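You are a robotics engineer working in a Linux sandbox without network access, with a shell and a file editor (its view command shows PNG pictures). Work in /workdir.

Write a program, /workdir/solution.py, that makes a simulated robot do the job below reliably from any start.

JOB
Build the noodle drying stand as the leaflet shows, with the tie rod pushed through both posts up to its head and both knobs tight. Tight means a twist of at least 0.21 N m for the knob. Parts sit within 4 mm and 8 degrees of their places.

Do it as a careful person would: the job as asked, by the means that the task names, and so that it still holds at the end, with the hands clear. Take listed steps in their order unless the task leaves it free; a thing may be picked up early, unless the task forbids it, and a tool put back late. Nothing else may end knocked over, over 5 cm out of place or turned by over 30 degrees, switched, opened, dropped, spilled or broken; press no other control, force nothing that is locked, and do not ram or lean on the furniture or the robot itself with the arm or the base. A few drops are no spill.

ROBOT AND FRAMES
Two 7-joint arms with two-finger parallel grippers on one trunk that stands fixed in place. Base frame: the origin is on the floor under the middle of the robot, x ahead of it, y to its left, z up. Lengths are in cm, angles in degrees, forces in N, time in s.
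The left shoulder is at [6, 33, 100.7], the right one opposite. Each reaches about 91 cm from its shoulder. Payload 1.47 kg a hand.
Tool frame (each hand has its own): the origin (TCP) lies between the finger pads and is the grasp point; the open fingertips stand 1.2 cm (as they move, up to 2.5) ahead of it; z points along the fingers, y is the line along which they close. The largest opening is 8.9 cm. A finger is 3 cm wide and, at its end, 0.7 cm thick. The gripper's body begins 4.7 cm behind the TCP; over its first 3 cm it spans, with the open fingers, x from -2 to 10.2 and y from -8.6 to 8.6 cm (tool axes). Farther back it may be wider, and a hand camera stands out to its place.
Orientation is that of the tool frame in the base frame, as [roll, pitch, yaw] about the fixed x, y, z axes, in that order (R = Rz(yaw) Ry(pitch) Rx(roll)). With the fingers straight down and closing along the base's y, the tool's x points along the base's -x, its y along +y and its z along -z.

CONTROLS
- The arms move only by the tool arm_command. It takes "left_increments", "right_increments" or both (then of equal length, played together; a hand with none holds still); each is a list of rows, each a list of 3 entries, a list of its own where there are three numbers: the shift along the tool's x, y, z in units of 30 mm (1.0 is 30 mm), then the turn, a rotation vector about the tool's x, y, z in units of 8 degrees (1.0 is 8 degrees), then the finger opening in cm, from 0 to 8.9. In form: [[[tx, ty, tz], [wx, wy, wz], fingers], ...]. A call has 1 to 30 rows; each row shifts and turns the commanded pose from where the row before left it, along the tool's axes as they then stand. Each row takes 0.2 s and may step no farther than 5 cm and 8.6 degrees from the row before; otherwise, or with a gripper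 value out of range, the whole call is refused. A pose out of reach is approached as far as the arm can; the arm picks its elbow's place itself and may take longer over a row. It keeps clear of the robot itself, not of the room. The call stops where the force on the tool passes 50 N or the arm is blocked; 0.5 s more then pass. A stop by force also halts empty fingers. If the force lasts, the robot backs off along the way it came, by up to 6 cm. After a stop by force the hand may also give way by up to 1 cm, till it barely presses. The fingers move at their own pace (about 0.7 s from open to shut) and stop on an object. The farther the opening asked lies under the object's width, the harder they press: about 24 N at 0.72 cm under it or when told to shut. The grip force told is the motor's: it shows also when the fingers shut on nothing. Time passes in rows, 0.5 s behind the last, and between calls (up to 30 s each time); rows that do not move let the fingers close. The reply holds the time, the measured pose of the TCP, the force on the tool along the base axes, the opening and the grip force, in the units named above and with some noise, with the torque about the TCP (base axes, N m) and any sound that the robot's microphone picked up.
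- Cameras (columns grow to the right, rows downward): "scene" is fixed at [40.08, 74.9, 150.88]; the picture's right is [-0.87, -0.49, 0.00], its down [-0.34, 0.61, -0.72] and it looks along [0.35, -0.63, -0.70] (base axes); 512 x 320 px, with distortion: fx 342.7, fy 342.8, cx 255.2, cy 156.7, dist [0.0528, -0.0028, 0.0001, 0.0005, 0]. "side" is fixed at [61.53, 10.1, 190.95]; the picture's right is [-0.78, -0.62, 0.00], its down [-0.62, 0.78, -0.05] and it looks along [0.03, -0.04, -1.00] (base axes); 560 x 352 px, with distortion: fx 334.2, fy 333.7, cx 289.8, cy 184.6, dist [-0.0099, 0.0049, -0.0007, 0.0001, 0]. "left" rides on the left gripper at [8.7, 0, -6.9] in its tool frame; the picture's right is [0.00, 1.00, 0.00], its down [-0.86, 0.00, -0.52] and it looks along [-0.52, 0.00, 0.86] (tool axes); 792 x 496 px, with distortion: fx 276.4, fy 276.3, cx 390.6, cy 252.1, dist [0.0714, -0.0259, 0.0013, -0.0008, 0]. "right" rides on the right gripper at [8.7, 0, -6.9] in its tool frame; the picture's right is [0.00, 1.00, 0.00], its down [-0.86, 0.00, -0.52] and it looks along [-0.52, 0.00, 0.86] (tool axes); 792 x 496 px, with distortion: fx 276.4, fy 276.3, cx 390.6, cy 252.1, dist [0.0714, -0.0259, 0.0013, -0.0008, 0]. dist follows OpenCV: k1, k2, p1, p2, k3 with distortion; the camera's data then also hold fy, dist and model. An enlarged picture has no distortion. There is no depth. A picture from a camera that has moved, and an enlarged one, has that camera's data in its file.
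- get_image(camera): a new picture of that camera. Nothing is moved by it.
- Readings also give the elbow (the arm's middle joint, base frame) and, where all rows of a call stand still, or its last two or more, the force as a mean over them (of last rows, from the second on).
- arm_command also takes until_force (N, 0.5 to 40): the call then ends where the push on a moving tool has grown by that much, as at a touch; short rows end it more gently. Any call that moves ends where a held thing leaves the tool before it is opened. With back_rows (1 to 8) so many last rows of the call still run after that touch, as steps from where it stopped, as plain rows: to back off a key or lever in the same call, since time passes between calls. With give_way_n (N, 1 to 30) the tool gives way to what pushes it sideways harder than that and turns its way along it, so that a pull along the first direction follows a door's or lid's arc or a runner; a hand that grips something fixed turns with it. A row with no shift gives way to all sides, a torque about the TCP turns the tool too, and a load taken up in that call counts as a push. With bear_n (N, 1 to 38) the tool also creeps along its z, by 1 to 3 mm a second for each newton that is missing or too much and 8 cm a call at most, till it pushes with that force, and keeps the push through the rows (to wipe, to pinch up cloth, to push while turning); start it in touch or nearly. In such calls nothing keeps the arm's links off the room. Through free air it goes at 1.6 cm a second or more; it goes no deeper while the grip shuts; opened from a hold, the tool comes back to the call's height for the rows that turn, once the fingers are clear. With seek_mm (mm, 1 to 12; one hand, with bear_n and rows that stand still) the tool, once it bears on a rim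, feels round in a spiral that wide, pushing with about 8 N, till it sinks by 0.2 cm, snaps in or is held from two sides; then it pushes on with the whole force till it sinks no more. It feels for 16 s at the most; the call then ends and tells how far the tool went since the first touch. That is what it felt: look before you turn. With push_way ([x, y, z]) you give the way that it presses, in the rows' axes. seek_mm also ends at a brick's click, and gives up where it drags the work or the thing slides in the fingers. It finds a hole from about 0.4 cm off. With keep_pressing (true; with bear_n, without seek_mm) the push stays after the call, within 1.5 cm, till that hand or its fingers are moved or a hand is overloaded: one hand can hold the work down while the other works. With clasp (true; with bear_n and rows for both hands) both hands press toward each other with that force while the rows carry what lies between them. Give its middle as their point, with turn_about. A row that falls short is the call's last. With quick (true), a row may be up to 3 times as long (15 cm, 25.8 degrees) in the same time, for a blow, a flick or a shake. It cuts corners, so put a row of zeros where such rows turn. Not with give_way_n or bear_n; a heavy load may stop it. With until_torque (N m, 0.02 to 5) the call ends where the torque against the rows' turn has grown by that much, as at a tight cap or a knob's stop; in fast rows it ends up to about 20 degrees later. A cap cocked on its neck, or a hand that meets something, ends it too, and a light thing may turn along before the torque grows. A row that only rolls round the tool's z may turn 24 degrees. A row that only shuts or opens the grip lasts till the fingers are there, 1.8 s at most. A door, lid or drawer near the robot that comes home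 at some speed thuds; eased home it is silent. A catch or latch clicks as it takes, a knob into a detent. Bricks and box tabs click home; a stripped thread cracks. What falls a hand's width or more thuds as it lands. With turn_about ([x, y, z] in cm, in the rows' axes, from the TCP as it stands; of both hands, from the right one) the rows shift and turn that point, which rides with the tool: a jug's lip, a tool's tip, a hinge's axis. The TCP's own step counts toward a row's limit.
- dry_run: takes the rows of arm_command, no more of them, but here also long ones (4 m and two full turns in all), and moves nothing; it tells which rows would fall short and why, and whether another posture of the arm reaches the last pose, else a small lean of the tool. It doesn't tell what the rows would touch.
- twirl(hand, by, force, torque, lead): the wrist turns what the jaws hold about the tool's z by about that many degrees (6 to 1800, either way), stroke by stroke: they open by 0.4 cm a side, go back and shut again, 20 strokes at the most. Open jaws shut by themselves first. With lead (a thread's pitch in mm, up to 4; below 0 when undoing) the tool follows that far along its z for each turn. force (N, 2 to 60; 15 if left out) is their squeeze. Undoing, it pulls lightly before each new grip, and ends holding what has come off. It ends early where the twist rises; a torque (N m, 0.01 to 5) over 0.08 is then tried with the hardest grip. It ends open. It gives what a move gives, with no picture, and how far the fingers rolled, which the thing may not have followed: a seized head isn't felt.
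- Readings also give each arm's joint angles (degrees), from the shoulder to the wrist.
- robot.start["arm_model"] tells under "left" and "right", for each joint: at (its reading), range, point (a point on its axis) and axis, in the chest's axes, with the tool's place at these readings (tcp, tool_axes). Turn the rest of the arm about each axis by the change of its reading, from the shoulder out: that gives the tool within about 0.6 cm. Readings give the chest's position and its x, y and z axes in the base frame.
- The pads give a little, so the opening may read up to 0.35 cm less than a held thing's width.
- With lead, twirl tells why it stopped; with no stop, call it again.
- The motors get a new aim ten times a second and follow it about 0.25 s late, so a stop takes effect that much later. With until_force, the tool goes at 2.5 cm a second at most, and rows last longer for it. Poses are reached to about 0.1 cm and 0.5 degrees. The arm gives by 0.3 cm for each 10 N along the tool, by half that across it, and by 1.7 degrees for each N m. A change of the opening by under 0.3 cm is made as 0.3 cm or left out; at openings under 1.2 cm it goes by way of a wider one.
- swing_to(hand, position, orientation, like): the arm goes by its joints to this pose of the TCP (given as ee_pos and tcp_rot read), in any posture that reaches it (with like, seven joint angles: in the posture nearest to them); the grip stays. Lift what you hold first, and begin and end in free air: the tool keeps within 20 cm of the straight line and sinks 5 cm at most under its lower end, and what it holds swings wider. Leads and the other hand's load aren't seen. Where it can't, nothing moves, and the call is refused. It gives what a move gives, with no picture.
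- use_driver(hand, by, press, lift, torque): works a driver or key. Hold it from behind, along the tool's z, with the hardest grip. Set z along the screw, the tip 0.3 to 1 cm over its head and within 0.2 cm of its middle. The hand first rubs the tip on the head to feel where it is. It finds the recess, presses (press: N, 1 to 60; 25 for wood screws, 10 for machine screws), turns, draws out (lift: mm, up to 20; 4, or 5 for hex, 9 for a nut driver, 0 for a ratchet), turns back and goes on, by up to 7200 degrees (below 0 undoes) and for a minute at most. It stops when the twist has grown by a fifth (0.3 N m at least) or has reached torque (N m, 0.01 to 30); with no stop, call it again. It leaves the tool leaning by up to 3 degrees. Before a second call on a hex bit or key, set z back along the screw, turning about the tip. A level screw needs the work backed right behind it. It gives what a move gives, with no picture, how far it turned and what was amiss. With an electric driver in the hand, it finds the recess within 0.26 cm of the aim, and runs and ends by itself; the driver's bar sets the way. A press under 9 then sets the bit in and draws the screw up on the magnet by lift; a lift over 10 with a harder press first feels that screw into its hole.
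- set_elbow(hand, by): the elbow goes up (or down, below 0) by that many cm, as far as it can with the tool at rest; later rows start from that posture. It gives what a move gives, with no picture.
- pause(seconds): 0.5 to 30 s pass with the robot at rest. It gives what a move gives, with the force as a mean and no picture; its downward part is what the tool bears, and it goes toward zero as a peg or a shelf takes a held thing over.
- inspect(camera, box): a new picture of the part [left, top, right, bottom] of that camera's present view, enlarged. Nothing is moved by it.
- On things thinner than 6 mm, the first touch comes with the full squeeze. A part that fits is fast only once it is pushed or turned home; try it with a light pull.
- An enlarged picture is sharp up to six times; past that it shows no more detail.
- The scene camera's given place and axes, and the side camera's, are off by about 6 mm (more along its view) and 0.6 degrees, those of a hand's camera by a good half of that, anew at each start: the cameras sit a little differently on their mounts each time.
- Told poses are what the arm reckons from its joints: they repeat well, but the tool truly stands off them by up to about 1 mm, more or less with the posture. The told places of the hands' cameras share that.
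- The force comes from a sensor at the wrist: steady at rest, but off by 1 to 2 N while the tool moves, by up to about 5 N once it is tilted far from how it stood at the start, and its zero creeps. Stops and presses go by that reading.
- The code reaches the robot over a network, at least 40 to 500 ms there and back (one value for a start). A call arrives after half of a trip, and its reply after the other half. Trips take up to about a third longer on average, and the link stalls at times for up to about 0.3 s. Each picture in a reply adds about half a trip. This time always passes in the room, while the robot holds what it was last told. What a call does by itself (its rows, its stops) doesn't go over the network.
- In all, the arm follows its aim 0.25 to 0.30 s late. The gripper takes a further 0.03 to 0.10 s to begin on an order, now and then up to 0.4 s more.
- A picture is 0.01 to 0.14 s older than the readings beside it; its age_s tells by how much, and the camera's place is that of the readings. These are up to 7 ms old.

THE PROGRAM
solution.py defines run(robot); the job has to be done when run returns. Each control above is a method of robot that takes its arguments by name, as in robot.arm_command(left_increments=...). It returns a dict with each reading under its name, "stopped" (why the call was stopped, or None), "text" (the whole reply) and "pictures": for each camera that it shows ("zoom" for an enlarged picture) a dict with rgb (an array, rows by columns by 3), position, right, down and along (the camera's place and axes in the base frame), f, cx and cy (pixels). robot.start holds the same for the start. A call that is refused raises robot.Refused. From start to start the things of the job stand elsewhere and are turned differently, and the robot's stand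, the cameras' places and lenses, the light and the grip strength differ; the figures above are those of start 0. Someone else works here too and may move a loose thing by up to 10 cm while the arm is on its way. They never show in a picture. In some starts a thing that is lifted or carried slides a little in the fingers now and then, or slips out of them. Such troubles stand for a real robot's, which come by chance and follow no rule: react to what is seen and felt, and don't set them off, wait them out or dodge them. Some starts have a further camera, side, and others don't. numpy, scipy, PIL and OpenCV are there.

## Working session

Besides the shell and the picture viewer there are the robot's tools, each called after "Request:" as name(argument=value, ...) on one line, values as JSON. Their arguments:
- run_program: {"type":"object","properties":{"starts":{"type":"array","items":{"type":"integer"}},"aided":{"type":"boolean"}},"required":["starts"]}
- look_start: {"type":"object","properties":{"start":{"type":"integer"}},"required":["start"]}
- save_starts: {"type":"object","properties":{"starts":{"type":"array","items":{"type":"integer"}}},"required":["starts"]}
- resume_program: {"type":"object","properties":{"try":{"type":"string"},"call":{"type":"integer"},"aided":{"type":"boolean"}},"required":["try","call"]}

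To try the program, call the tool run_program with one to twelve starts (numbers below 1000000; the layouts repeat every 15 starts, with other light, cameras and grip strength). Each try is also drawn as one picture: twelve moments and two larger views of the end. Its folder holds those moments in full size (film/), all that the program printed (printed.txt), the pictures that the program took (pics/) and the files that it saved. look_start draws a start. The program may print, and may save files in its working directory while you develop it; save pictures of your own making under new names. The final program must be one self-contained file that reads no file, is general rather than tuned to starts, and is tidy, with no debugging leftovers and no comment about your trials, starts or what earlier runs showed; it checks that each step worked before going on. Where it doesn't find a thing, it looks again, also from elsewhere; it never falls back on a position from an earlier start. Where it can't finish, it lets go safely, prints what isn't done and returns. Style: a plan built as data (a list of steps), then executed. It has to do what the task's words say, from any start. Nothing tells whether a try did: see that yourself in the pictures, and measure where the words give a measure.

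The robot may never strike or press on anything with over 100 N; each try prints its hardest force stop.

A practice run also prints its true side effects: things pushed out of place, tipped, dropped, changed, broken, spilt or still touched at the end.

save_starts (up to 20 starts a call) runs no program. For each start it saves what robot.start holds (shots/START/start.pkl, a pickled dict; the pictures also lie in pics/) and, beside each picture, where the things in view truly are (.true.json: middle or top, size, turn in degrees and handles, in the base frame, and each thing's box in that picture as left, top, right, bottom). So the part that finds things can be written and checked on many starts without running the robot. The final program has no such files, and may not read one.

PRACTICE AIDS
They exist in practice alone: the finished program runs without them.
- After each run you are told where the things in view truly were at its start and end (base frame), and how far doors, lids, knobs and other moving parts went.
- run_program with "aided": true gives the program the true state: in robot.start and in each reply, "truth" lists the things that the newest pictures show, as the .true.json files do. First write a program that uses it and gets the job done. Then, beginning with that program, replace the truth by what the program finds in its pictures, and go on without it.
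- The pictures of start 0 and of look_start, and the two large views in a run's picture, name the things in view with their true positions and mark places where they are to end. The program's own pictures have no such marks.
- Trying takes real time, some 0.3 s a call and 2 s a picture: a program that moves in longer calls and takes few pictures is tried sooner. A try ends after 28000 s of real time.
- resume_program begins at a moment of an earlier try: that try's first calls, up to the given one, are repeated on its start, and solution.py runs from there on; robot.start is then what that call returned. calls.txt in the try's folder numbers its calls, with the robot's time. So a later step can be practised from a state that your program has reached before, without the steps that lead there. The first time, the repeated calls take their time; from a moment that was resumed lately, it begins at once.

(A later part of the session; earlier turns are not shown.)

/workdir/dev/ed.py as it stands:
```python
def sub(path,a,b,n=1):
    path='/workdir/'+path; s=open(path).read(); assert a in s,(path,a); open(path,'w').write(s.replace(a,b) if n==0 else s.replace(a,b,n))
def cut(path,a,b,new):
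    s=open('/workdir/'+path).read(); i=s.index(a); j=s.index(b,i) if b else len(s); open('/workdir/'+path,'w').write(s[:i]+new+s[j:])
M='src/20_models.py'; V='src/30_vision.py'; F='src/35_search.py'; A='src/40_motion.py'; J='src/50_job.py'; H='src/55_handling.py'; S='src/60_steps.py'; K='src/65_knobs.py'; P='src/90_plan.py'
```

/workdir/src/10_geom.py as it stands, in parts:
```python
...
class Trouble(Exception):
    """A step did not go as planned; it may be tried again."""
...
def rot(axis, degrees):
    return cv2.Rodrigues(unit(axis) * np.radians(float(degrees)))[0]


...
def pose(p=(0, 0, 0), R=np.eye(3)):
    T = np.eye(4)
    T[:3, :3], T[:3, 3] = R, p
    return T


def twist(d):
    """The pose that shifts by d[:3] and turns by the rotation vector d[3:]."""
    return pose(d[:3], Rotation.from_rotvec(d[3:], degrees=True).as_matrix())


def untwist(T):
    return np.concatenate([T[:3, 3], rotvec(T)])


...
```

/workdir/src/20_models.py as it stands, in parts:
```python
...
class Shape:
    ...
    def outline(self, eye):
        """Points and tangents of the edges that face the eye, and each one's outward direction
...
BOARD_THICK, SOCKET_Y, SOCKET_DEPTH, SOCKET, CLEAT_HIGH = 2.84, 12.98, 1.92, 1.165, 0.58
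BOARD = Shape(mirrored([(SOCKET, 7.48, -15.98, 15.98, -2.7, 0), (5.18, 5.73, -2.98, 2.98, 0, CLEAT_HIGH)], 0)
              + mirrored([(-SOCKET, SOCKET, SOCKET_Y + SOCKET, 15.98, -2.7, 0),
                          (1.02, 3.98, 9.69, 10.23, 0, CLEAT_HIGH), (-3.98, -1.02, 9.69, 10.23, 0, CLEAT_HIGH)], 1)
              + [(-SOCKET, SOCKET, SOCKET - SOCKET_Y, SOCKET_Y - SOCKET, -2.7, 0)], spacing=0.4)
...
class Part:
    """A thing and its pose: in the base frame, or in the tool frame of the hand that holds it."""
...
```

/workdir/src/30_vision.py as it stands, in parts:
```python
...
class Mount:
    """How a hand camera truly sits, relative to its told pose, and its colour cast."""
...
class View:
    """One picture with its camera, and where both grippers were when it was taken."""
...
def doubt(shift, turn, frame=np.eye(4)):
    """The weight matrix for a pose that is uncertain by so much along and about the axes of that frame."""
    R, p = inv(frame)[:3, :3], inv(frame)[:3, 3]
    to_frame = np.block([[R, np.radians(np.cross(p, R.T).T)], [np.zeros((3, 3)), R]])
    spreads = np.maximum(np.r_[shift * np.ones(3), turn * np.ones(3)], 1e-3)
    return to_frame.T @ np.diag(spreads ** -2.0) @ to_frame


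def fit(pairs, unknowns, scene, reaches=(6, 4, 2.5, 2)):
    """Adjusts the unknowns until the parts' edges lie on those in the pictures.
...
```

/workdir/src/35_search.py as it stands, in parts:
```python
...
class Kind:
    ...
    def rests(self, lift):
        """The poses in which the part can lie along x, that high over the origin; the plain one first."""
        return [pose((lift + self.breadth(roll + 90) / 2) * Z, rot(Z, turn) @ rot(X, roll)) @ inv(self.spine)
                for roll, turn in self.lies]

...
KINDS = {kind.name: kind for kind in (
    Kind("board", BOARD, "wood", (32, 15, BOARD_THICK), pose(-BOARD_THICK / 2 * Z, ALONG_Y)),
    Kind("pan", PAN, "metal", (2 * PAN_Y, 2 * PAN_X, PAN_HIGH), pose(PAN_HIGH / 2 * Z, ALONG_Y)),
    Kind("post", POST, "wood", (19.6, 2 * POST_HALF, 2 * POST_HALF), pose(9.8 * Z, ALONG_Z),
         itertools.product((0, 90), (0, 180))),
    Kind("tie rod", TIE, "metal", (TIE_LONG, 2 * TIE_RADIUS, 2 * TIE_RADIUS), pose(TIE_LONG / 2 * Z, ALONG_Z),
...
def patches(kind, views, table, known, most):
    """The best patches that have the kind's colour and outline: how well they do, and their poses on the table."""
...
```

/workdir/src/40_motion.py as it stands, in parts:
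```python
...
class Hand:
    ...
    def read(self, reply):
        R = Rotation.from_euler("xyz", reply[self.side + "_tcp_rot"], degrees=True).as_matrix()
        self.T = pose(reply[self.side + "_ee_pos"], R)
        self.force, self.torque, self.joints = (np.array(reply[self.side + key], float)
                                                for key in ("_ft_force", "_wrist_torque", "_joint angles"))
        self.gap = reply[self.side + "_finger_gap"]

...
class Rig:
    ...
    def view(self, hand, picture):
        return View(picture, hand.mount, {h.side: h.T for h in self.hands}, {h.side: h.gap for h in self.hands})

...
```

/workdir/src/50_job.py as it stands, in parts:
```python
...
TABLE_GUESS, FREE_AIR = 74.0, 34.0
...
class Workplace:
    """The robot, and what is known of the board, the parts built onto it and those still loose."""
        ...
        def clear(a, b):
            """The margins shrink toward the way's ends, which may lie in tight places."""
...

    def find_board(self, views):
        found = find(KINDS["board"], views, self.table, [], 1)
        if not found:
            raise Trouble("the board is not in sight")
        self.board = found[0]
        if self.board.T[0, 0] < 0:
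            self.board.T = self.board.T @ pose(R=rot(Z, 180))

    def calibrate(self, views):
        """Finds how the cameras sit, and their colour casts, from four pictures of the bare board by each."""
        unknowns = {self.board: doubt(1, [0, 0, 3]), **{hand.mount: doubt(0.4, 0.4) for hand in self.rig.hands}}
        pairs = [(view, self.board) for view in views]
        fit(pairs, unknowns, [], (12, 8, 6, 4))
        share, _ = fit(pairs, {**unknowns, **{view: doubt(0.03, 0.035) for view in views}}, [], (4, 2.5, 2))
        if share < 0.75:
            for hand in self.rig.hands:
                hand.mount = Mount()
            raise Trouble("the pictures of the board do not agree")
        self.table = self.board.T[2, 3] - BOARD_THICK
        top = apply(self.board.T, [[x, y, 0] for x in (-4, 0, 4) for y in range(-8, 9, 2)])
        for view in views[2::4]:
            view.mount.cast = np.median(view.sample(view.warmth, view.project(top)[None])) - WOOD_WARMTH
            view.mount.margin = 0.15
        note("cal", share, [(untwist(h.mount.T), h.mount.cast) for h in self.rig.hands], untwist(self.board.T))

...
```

View /tmp/a.png

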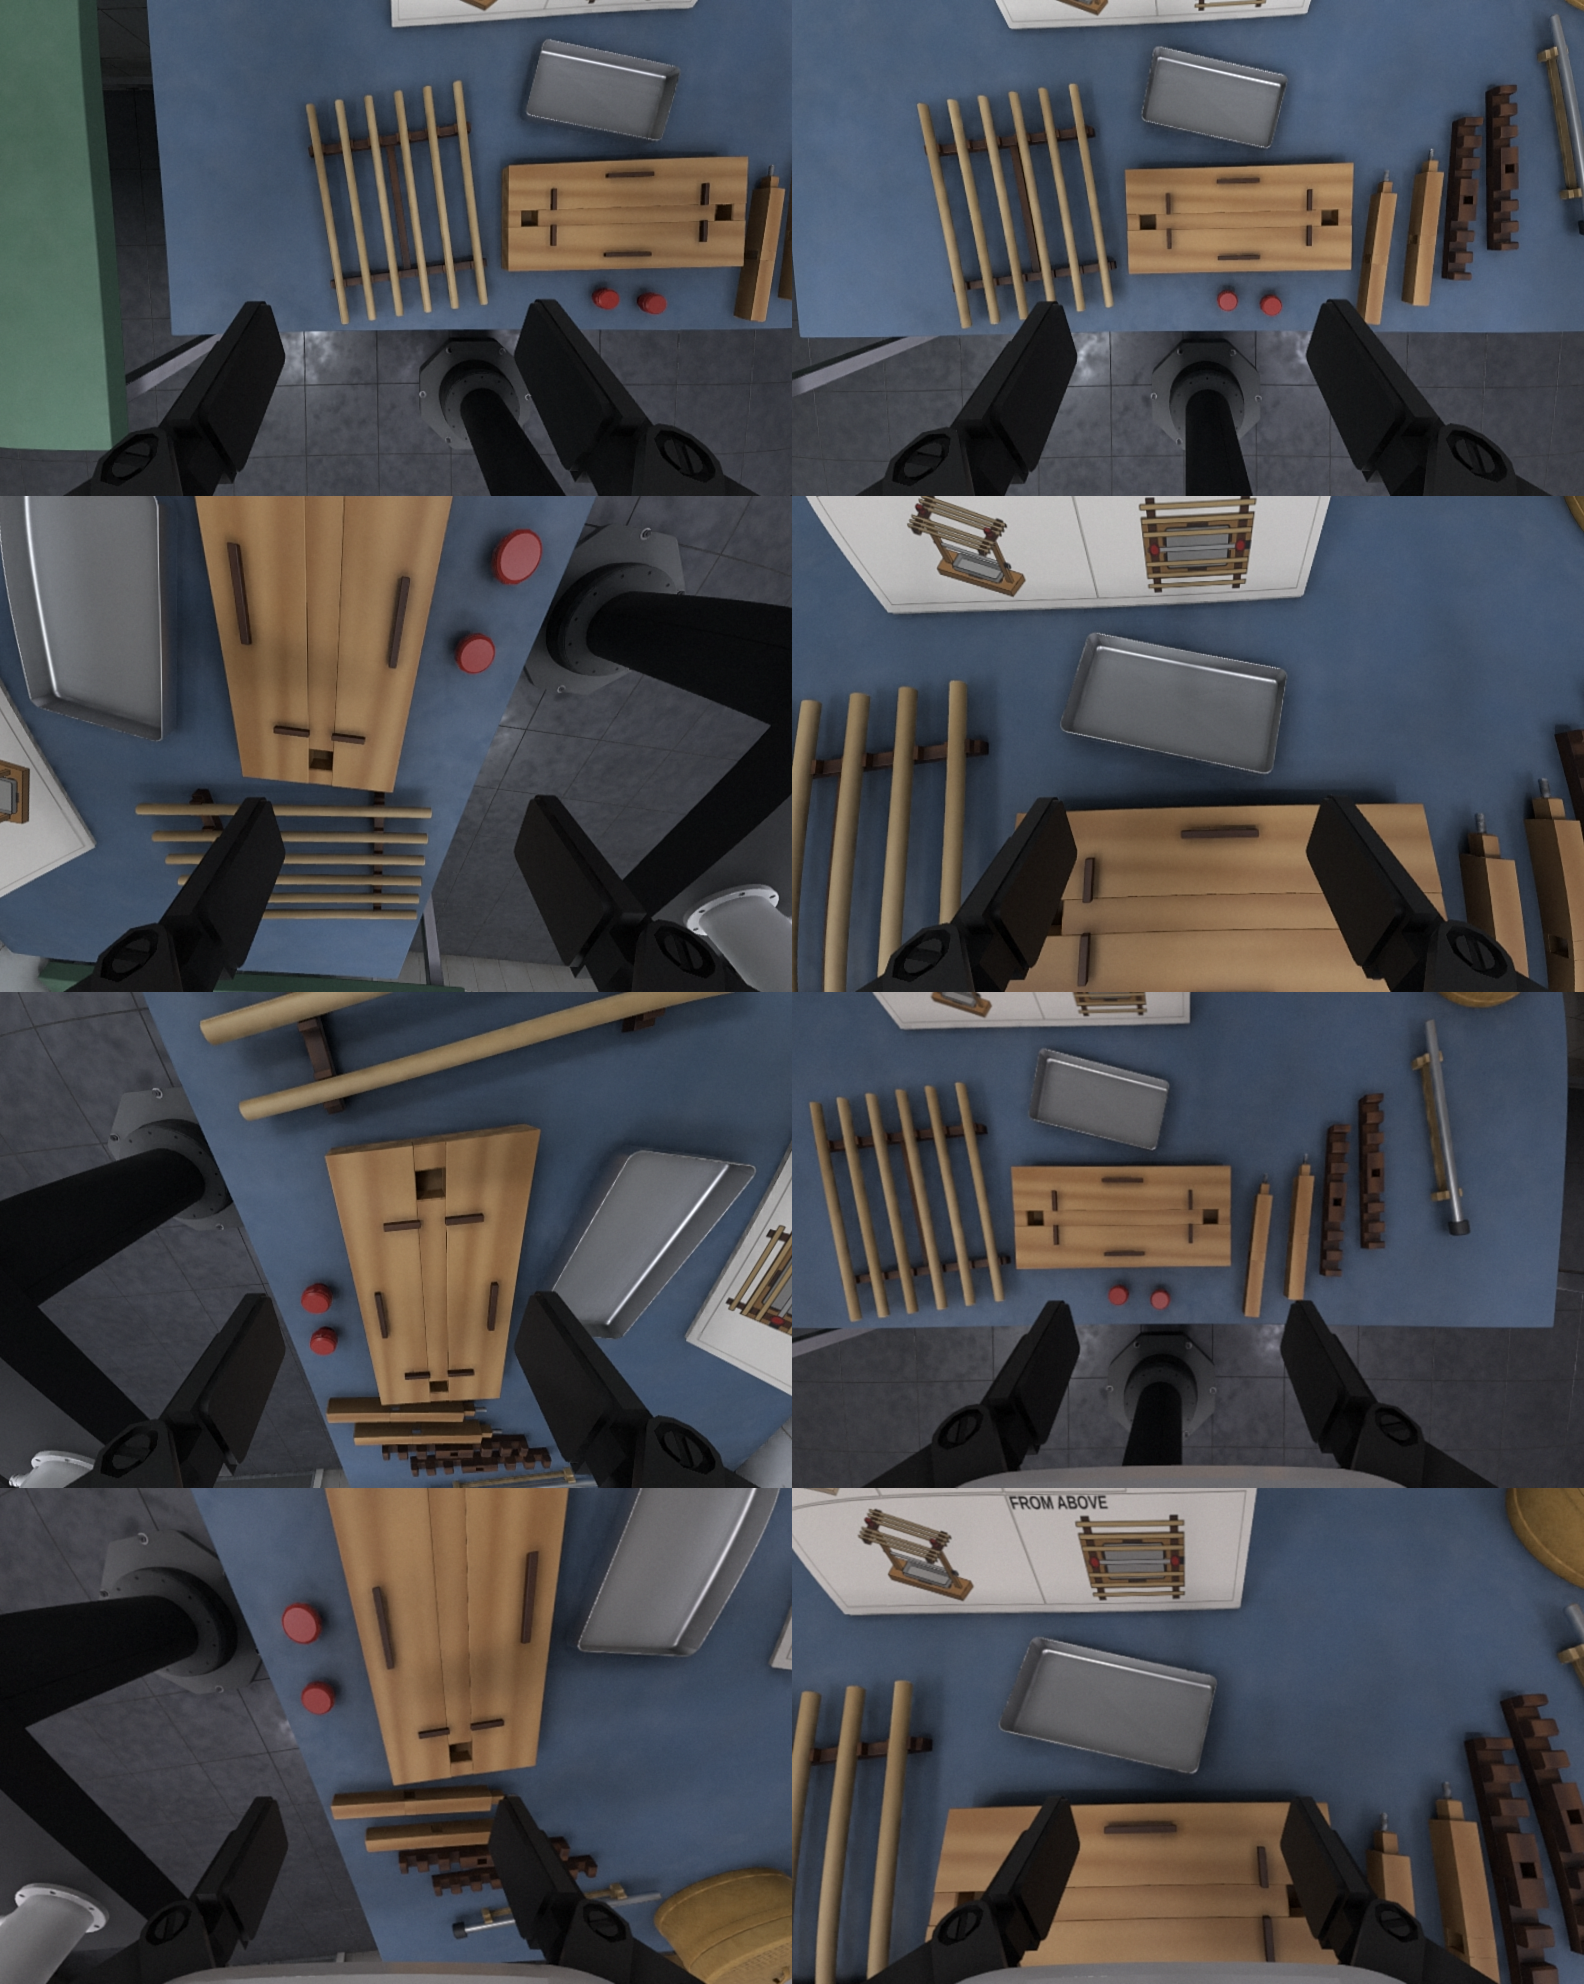

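```bash
cd /workdir && cat dev/ed.py; cat > dev/b_cal.py <<'EOF'
"""Calibration on the pictures of earlier runs, with other mount errors."""
import sys,glob,json,os,pickle,types
from PIL import Image
for f in sorted(glob.glob('/workdir/src/*.py')): exec(open(f).read())
np.set_printoptions(precision=2, suppress=True, linewidth=200)
TOLD={'left':pose([8.605,0.14,-6.883],np.c_[[0,1,0],[-0.856,0,-0.517],[-0.517,0,0.856]]),'right':pose([8.648,-0.052,-7.008],np.c_[[0,1,0],[-0.856,0,-0.517],[-0.517,0,0.856]])}
NOTES=[]
def note(*a): NOTES.append(a)
def load(path,side,mount,E):
    c=json.load(open(path[:-4]+'.json')); c['rgb']=np.array(Image.open(path).convert('RGB'))
    v=View(c,mount,{}, {side:8.9}); v.tools={side:v.told@inv(TOLD[side])}; v.told=v.told@E; return v
def trial(run,E):
    w=Workplace.__new__(Workplace); w.table=TABLE_GUESS; w.board=None; w.built={}; w.loose=[]
    hands=[types.SimpleNamespace(side=s,mount=Mount(),load=None) for s in('left','right')]; w.rig=types.SimpleNamespace(hands=hands)
    V={h.side:[load(f,h.side,h.mount,e) for f in sorted(glob.glob(f'{run}/pics/0??_{h.side}.png'))[1:6]] for h,e in zip(hands,E)}
    NOTES.clear()
    w.find_board(V['left'][:2]); w.calibrate(V['left'][1:]+V['right'][1:])
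    return w,[h.mount.T for h in hands],[n for n in NOTES if n[0]=='cal'][0][1]
N=int(sys.argv[1]); K=float(sys.argv[2]); rng=np.random.default_rng(int(sys.argv[3])); bad=tot=0
for run in sys.argv[4:]:
    t0=time.time()
    try: w,M,s=trial(run,[np.eye(4)]*2)
    except Trouble as e: print(run,e); continue
    print(run[-8:],'%.2f'%s,untwist(M[0]),untwist(M[1]),untwist(w.board.T),'%.0fs'%(time.time()-t0),flush=True)
    for k in range(N):
        err=[rng.normal(size=6)*K*np.array([.25,.25,.55,.28,.28,.28]) for _ in M]; tot+=1
        try:
            w2,M2,s2=trial(run,[m@inv(twist(e)) for m,e in zip(M,err)])
            d=np.array([untwist(m)-e for m,e in zip(M2,err)]); db=untwist(inv(w.board.T)@w2.board.T)
            if np.abs(d[:,:3]).max()>0.1 or np.abs(d[:,3:]).max()>0.15: bad+=1; print('   OFF %.2f'%s2,err[0],err[1],'->',d[0],d[1],db,flush=True)
        except Trouble as e: bad+=1; print('   TROUBLE',e,err[0],err[1],flush=True)
print(bad,'of',tot)
EOF
export OMP_NUM_THREADS=1 OPENBLAS_NUM_THREADS=1; (timeout 550 python3 dev/b_cal.py 4 1.6 1 runs/047_start16* > /tmp/c1.txt &  timeout 550 python3 dev/b_cal.py 4 1.6 2 runs/047_start17* > /tmp/c2.txt; wait); cat /tmp/c1.txt /tmp/c2.txt
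```

```text
def sub(path,a,b,n=1):
    path='/workdir/'+path; s=open(path).read(); assert a in s,(path,a); open(path,'w').write(s.replace(a,b) if n==0 else s.replace(a,b,n))
def cut(path,a,b,new):
    s=open('/workdir/'+path).read(); i=s.index(a); j=s.index(b,i) if b else len(s); open('/workdir/'+path,'w').write(s[:i]+new+s[j:])
M='src/20_models.py'; V='src/30_vision.py'; F='src/35_search.py'; A='src/40_motion.py'; J='src/50_job.py'; H='src/55_handling.py'; S='src/60_steps.py'; K='src/65_knobs.py'; P='src/90_plan.py'
start165 0.93 [-0.42 -0.22 -0.05 -0.12  0.27 -0.03] [-0.05  0.21 -0.26  0.27  0.3  -0.45] [70.89  2.45 76.94  0.    0.    3.36] 2s
   TROUBLE the pictures of the board do not agree [-1.08 -0.76 -0.15 -0.19  0.1   0.1 ] [ 0.85 -0.44 -0.33  0.92  0.29  0.3 ]
start166 0.92 [-0.   -0.01  0.28 -0.2   0.25 -0.05] [ 0.18 -0.02 -0.37 -0.36  0.21  0.16] [70.9  -0.82 76.9   0.   -0.    2.25] 2s
start167 0.93 [-0.47 -0.24  0.23 -0.12  0.07  0.14] [-0.1   0.16  0.09 -0.2  -0.3   0.11] [70.98 -1.   76.98  0.   -0.    3.  ] 2s
   TROUBLE the board is not in sight [ 0.61 -0.61 -2.17  0.28  1.14 -0.45] [-0.5   0.24 -0.74 -0.23 -0.16  0.24]
start168 0.93 [-0.28  0.13  1.16 -0.01  0.26  0.2 ] [ 0.11  0.17 -0.19 -0.27  0.2   0.26] [70.64  0.74 76.9   0.29 -0.14  2.48] 3s
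   OFF 0.92 [ 0.2  -0.17 -0.2   0.19  0.13 -0.52] [ 0.33 -0.24 -0.93 -0.4  -0.17  0.73] -> [-0.04 -0.08 -0.   -0.15  0.09 -0.04] [-0.03  0.05  0.02  0.09  0.07 -0.04] [-0.    0.01  0.   -0.29  0.14  0.03]
   TROUBLE the board is not in sight [-0.47  0.06 -1.88 -0.    0.4  -0.11] [-0.25  0.09  0.62  0.3   0.88  0.09]
   OFF 0.93 [-0.24 -0.05 -0.06  0.05 -0.01  0.08] [-0.67  0.33 -0.51 -0.53  0.29  0.59] -> [-0.04 -0.08 -0.   -0.15  0.09 -0.04] [-0.03  0.05  0.02  0.09  0.07 -0.04] [-0.    0.01  0.   -0.29  0.14  0.03]
   OFF 0.93 [ 0.2   0.06 -0.82  1.29  0.39 -0.51] [-0.31  0.03 -1.37  0.08 -0.21  0.55] -> [-0.04 -0.08 -0.   -0.15  0.09 -0.04] [-0.03  0.05  0.02  0.09  0.07 -0.04] [-0.    0.01  0.   -0.29  0.14  0.03]
start169 0.90 [-0.2   0.1  -0.2  -0.09  0.26  0.19] [-0.23  0.31  0.94 -0.46 -0.49 -0.13] [70.65  1.16 76.83 -0.    0.   -0.36] 2s
   OFF 0.90 [ 0.38 -1.08  0.04 -0.72  0.5   0.08] [ 0.22 -0.43  1.61  0.9  -0.48  0.17] -> [-0.02  0.    0.01 -0.    0.02 -0.12] [ 0.03  0.01  0.    0.03  0.01 -0.16] [-0.    0.02  0.    0.   -0.    0.14]
7 of 20
start170 0.94 [ 0.01 -0.41 -0.27 -0.05  0.13 -0.02] [ 0.2  -0.34 -0.45 -0.33  0.31 -0.14] [70.62  2.45 76.86 -0.    0.    2.52] 2s
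   TROUBLE the board is not in sight [-0.4   0.31  1.81 -0.73 -0.77 -0.67] [0.34 0.05 0.95 0.32 0.09 0.13]
start171 0.92 [-0.31  0.13 -0.21 -0.21  0.01  0.52] [ 0.2  -0.19 -0.42 -0.13 -0.08  0.18] [70.6   1.83 76.92  0.    0.   -4.44] 2s
   OFF 0.75 [-0.75  0.45  0.91 -0.64  0.07  0.54] [ 0.04  0.4   2.09  0.12 -0.13 -0.35] -> [ 1.25 -0.65 -0.05 -0.38 -1.25  1.73] [ 0.16 -0.29  0.19 -0.25 -0.29  2.  ] [ 0.36 -0.26 -0.22  0.14 -0.69 -1.93]
   TROUBLE the pictures of the board do not agree [-0.3   0.19 -0.07 -0.56 -0.4   0.79] [ 0.14  0.17 -0.24 -0.31  0.4  -0.05]
   TROUBLE the board is not in sight [-0.3  -0.05 -0.8   0.09  0.51 -0.37] [ 0.57 -0.27  0.14 -0.37 -0.1   0.02]
start172 0.94 [-0.25  0.27 -0.09 -0.02  0.06 -0.08] [ 0.1  -0.04  0.48  0.23  0.16 -0.28] [70.37  2.22 76.91 -0.   -0.    4.56] 2s
runs/047_start173 the pictures of the board do not agree
start174 0.93 [-0.37 -0.08 -0.18 -0.03  0.28 -0.26] [ 0.24 -0.04  0.61 -0.23  0.14 -0.1 ] [70.87  0.53 76.9   0.   -0.   -5.26] 2s
   OFF 0.90 [ 0.11  0.3   0.57 -0.04 -0.61 -0.36] [-0.08 -0.85  0.66 -0.11 -0.11  0.42] -> [-0.07 -0.21 -0.03 -0.38  0.15 -0.14] [-0.08  0.2   0.02  0.37  0.19 -0.1 ] [ 0.    0.03  0.01 -0.67  0.01  0.08]
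start175 0.91 [ 0.14 -0.04  0.06  0.05 -0.12 -0.1 ] [ 0.15 -0.18 -0.11 -0.51  0.27 -0.32] [71.4  -1.79 76.99 -0.   -0.   -0.89] 2s
   TROUBLE the board is not in sight [ 0.53  0.12 -1.52 -0.88 -0.14  0.58] [ 0.05  0.03 -0.21  0.33  0.17  0.13]
   TROUBLE the pictures of the board do not agree [-0.39  0.48  1.2  -0.58  1.03  0.32] [-0.2  -0.76  0.58  0.25 -0.27 -0.8 ]
   TROUBLE the pictures of the board do not agree [ 0.45 -0.24 -0.42  1.27  0.95  0.43] [-0.18  0.26 -2.01  0.05 -0.34 -0.58]
start176 0.93 [-0.16  0.18  0.49  0.04 -0.    0.15] [ 0.31  0.15  0.51  0.05 -0.32 -0.02] [69.5   1.88 76.94 -0.    0.   -2.43] 2s
   TROUBLE the board is not in sight [ 0.29 -0.28  1.27  0.25 -0.61  0.34] [ 0.33 -1.07 -0.66 -0.21 -0.86 -0.48]
9 of 24
```

```bash
cd /workdir && python3 - <<'EOF'
import sys; sys.path.insert(0,'dev')
from ed import *
cut(J,'    def find_board(self, views):','        self.table = self.board.T[2, 3] - BOARD_THICK','''    def find_board(self, views):
        """Finds the board roughly, by its colour and outline."""
        found = patches(KINDS["board"], views, self.table, [], 1)
        if not found:
            raise Trouble("the board is not in sight")
        T = found[0][1] @ KINDS["board"].rests(0)[0]
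        self.board = Part("board", BOARD, T if T[0, 0] > 0 else T @ pose(R=rot(Z, 180)))

    def calibrate(self, views):
        """Finds how the cameras sit, and their colour casts, from four pictures of the bare board by each;
        the first of them is a wide one."""
        unknowns = {hand.mount: doubt([0.3, 0.3, 0.6], 0.4) for hand in self.rig.hands}
        pairs = [(view, self.board) for view in views]
        fit(pairs[::4], {**unknowns, self.board: doubt([1, 1, 0.1], [0, 0, 3])}, [], (16, 12, 8, 4))
        unknowns[self.board] = doubt(1, [0, 0, 3])
        fit(pairs, unknowns, [], (24, 18, 12, 8, 6, 4, 4))
        share, _ = fit(pairs, {**unknowns, **{view: doubt(0.03, 0.035) for view in views}}, [], (4, 2.5, 2))
        if share < 0.8:
            for hand in self.rig.hands:
                hand.mount = Mount()
            raise Trouble("the pictures of the board do not agree")
''')
EOF
export OMP_NUM_THREADS=1 OPENBLAS_NUM_THREADS=1; (timeout 550 python3 dev/b_cal.py 12 1.6 1 runs/047_start16* runs/047_start170 > /tmp/c1.txt &  timeout 550 python3 dev/b_cal.py 12 1.6 2 runs/047_start17[1-6] > /tmp/c2.txt; wait); cat /tmp/c1.txt /tmp/c2.txt
```

```text
start165 0.93 [-0.42 -0.22 -0.05 -0.12  0.27 -0.03] [-0.05  0.21 -0.26  0.27  0.3  -0.45] [70.89  2.45 76.94 -0.    0.    3.36] 2s
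   TROUBLE the pictures of the board do not agree [ 0.61 -0.61 -2.17  0.28  1.14 -0.45] [-0.5   0.24 -0.74 -0.23 -0.16  0.24]
start166 0.92 [-0.   -0.01  0.28 -0.2   0.25 -0.05] [ 0.18 -0.02 -0.37 -0.36  0.21  0.16] [70.9  -0.82 76.9   0.   -0.    2.25] 2s
start167 0.93 [-0.47 -0.24  0.23 -0.12  0.07  0.14] [-0.1   0.16  0.09 -0.2  -0.3   0.11] [70.98 -1.   76.98  0.   -0.    3.  ] 3s
start168 0.93 [-0.32  0.05  1.16 -0.16  0.35  0.16] [ 0.08  0.22 -0.17 -0.18  0.28  0.22] [70.64  0.75 76.9  -0.    0.    2.5 ] 2s
start169 0.91 [-0.2   0.1  -0.2  -0.08  0.26  0.19] [-0.23  0.31  0.94 -0.46 -0.49 -0.13] [70.65  1.16 76.84 -0.    0.   -0.36] 2s
start170 0.94 [ 0.01 -0.41 -0.27 -0.05  0.13 -0.02] [ 0.2  -0.34 -0.45 -0.33  0.31 -0.13] [70.62  2.45 76.86 -0.    0.    2.52] 2s
1 of 72
start171 0.92 [-0.31  0.13 -0.21 -0.21  0.01  0.52] [ 0.2  -0.19 -0.42 -0.14 -0.08  0.18] [70.6   1.83 76.92  0.    0.   -4.44] 3s
start172 0.94 [-0.25  0.27 -0.09 -0.02  0.07 -0.08] [ 0.1  -0.04  0.48  0.23  0.16 -0.28] [70.37  2.22 76.91 -0.   -0.    4.56] 2s
start173 0.93 [-0.37  0.34  0.97 -0.4  -0.18  0.7 ] [ 0.04 -0.22 -0.55 -0.14  0.44 -0.09] [69.14  0.54 76.96  0.    0.    0.75] 2s
start174 0.93 [-0.37 -0.08 -0.18 -0.03  0.28 -0.26] [ 0.24 -0.04  0.61 -0.23  0.14 -0.1 ] [70.87  0.53 76.9   0.   -0.   -5.26] 2s
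start175 0.92 [ 0.14 -0.04  0.06  0.05 -0.12 -0.1 ] [ 0.15 -0.18 -0.11 -0.51  0.27 -0.32] [71.4  -1.79 76.99 -0.   -0.   -0.89] 2s
start176 0.93 [-0.16  0.18  0.49  0.04 -0.    0.15] [ 0.31  0.15  0.51  0.05 -0.32 -0.02] [69.5   1.88 76.94 -0.    0.   -2.43] 2s
0 of 72
```

```bash
cd /workdir && python3 - <<'EOF'
import sys; sys.path.insert(0,'dev')
from ed import *
cut(J,'        unknowns = {hand.mount: doubt([0.3, 0.3, 0.6], 0.4)','            raise Trouble("the pictures of the board do not','''        unknowns = {self.board: doubt(1, [0, 0, 3]), **{view.mount: doubt([0.3, 0.3, 0.6], 0.4) for view in views}}
        pairs = [(view, self.board) for view in views]
        fit(pairs[::4], unknowns, [], (16, 12, 8, 4))
        fit(pairs, unknowns, [], (32, 24, 24, 18, 12, 8, 6, 4, 4))
        share, _ = fit(pairs, {**unknowns, **{view: doubt(0.03, 0.035) for view in views}}, [], (4, 2.5, 2))
        if share < 0.8:
''')
sub('dev/b_cal.py',"w.table=TABLE_GUESS;","w.table=TABLE_GUESS+DZ[0];")
sub('dev/b_cal.py',"NOTES=[]","NOTES=[]; DZ=[0]")
sub('dev/b_cal.py',"    w.find_board(V['left'][:2]); w.calibrate(V['left'][1:]+V['right'][1:])","""    for k in range(3):
        try: w.find_board(V['left'][:2]); w.calibrate(V['left'][1:]+V['right'][1:]); break
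        except Trouble:
            print('   again')
            if k==2: raise""")
sub('dev/b_cal.py',"tot+=1","tot+=1; DZ[0]=rng.uniform(-1,1)*float(os.environ.get('DZ',0))")
sub('dev/b_cal.py',"    t0=time.time()","    t0=time.time(); DZ[0]=0")
sub('dev/b_cal.py',"e,err[0],err[1],flush","e,err[0],err[1],DZ,flush")
EOF
export OMP_NUM_THREADS=1 OPENBLAS_NUM_THREADS=1; (timeout 570 python3 dev/b_cal.py 10 2.5 1 runs/047_start* > /tmp/c1.txt &  DZ=4 timeout 570 python3 dev/b_cal.py 10 1.5 2 runs/047_start* > /tmp/c2.txt; wait); cat /tmp/c1.txt; grep -v ^start /tmp/c2.txt
```

```text
start165 0.93 [-0.42 -0.22 -0.05 -0.12  0.27 -0.03] [-0.05  0.21 -0.26  0.27  0.3  -0.45] [70.89  2.45 76.94 -0.    0.    3.36] 3s
start166 0.92 [-0.   -0.01  0.28 -0.2   0.25 -0.05] [ 0.18 -0.02 -0.37 -0.36  0.21  0.16] [70.9  -0.82 76.9   0.   -0.    2.25] 2s
   again
start167 0.93 [-0.47 -0.24  0.23 -0.11  0.07  0.14] [-0.1   0.15  0.09 -0.2  -0.3   0.11] [70.98 -1.   76.98  0.   -0.    3.  ] 2s
start168 0.93 [-0.32  0.05  1.16 -0.16  0.35  0.16] [ 0.08  0.22 -0.17 -0.18  0.27  0.22] [70.64  0.75 76.9  -0.    0.    2.5 ] 2s
start169 0.90 [-0.2   0.1  -0.2  -0.08  0.26  0.2 ] [-0.23  0.31  0.94 -0.46 -0.49 -0.13] [70.65  1.16 76.84 -0.    0.   -0.36] 2s
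   again
   again
   again
   TROUBLE the pictures of the board do not agree [ 0.59  0.36 -2.19  1.08  1.6  -0.54] [ 0.03  0.87 -2.04 -1.39 -0.91 -0.4 ] [0.0]
   again
   again
   again
   TROUBLE the pictures of the board do not agree [ 0.53 -0.57 -3.75 -0.74  0.07 -2.16] [-0.22 -0.21 -1.96 -1.04 -0.32 -0.38] [-0.0]
start170 0.94 [ 0.01 -0.41 -0.27 -0.05  0.13 -0.02] [ 0.2  -0.34 -0.45 -0.33  0.31 -0.13] [70.62  2.45 76.86 -0.    0.    2.52] 2s
   again
   again
   again
   TROUBLE the pictures of the board do not agree [ 1.04 -0.63 -2.48  0.64  0.65 -0.53] [-0.93 -0.05 -2.44 -0.26 -1.55 -0.19] [0.0]
start171 0.92 [-0.31  0.13 -0.21 -0.21  0.01  0.52] [ 0.2  -0.19 -0.42 -0.14 -0.08  0.18] [70.6   1.83 76.92  0.    0.   -4.44] 2s
start172 0.94 [-0.25  0.27 -0.09 -0.02  0.07 -0.08] [ 0.1  -0.04  0.48  0.23  0.16 -0.28] [70.37  2.22 76.91 -0.   -0.    4.56] 2s
   again
start173 0.93 [-0.37  0.34  0.97 -0.4  -0.18  0.71] [ 0.04 -0.22 -0.55 -0.14  0.44 -0.09] [69.14  0.54 76.96  0.    0.    0.74] 2s
start174 0.93 [-0.37 -0.08 -0.18 -0.03  0.28 -0.26] [ 0.24 -0.04  0.61 -0.23  0.14 -0.1 ] [70.87  0.53 76.9   0.   -0.   -5.26] 2s
   again
   again
   again
   TROUBLE the pictures of the board do not agree [-0.18 -1.04  2.08 -0.96 -0.33  0.62] [ 0.7  -0.53 -0.04 -0.18  0.83  1.75] [0.0]
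start175 0.91 [ 0.14 -0.04  0.06  0.05 -0.12 -0.11] [ 0.15 -0.18 -0.11 -0.51  0.27 -0.32] [71.4  -1.79 76.98 -0.   -0.   -0.89] 2s
   again
start176 0.93 [-0.16  0.18  0.49  0.04 -0.01  0.15] [ 0.31  0.15  0.51  0.05 -0.32 -0.02] [69.5   1.88 76.94 -0.    0.   -2.43] 2s
4 of 120
   again
   again
   again
   TROUBLE the pictures of the board do not agree [ 0.24  0.92  0.26 -0.19  0.79 -0.44] [ 0.36 -0.36  0.29 -0.83  0.38 -0.07] [3.8130919463375]
   again
   again
   again
   TROUBLE the pictures of the board do not agree [-0.05 -0.61  1.22  0.13  0.53  0.53] [-0.08  0.13  0.61  0.32 -0.07 -0.26] [-3.9829823705701175]
   again
   again
   again
   again
   TROUBLE the pictures of the board do not agree [ 0.88  0.32 -2.46 -0.21 -0.17  0.13] [ 0.59  0.28 -1.9   0.13  0.05  0.17] [3.5115678278025912]
   OFF 0.87 [ 0.47  0.03  0.83 -0.6   0.69 -0.25] [ 0.31 -0.38 -1.28 -0.11  0.07  0.66] -> [-0.42  0.11 -0.15 -0.06  0.4  -0.62] [-0.09  0.11 -0.17  0.05  0.16 -0.67] [-0.14  0.09  0.2   0.   -0.    0.68]
   again
   again
   again
   TROUBLE the pictures of the board do not agree [ 0.3  -0.02 -1.37 -0.91  0.33  0.38] [ 0.1  -0.4   1.18  0.5  -0.03 -0.1 ] [3.9964104055821634]
   again
   again
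   again
   TROUBLE the pictures of the board do not agree [-0.26 -0.14  0.69  0.69  0.04 -0.02] [-0.44 -0.48 -0.93  0.35  0.08  0.39] [-3.7628239441224602]
   again
   again
   again
   TROUBLE the pictures of the board do not agree [-0.17 -0.49 -0.35 -0.62  0.82  0.09] [-0.16  0.73 -0.36  0.21 -0.09  0.13] [3.6612539663811488]
   again
   again
   again
   TROUBLE the pictures of the board do not agree [-0.04  0.28 -1.9   0.44  0.49 -0.04] [ 0.11  0.09 -0.17  0.46 -0.15 -0.01] [2.9340196003777166]
8 of 120
```

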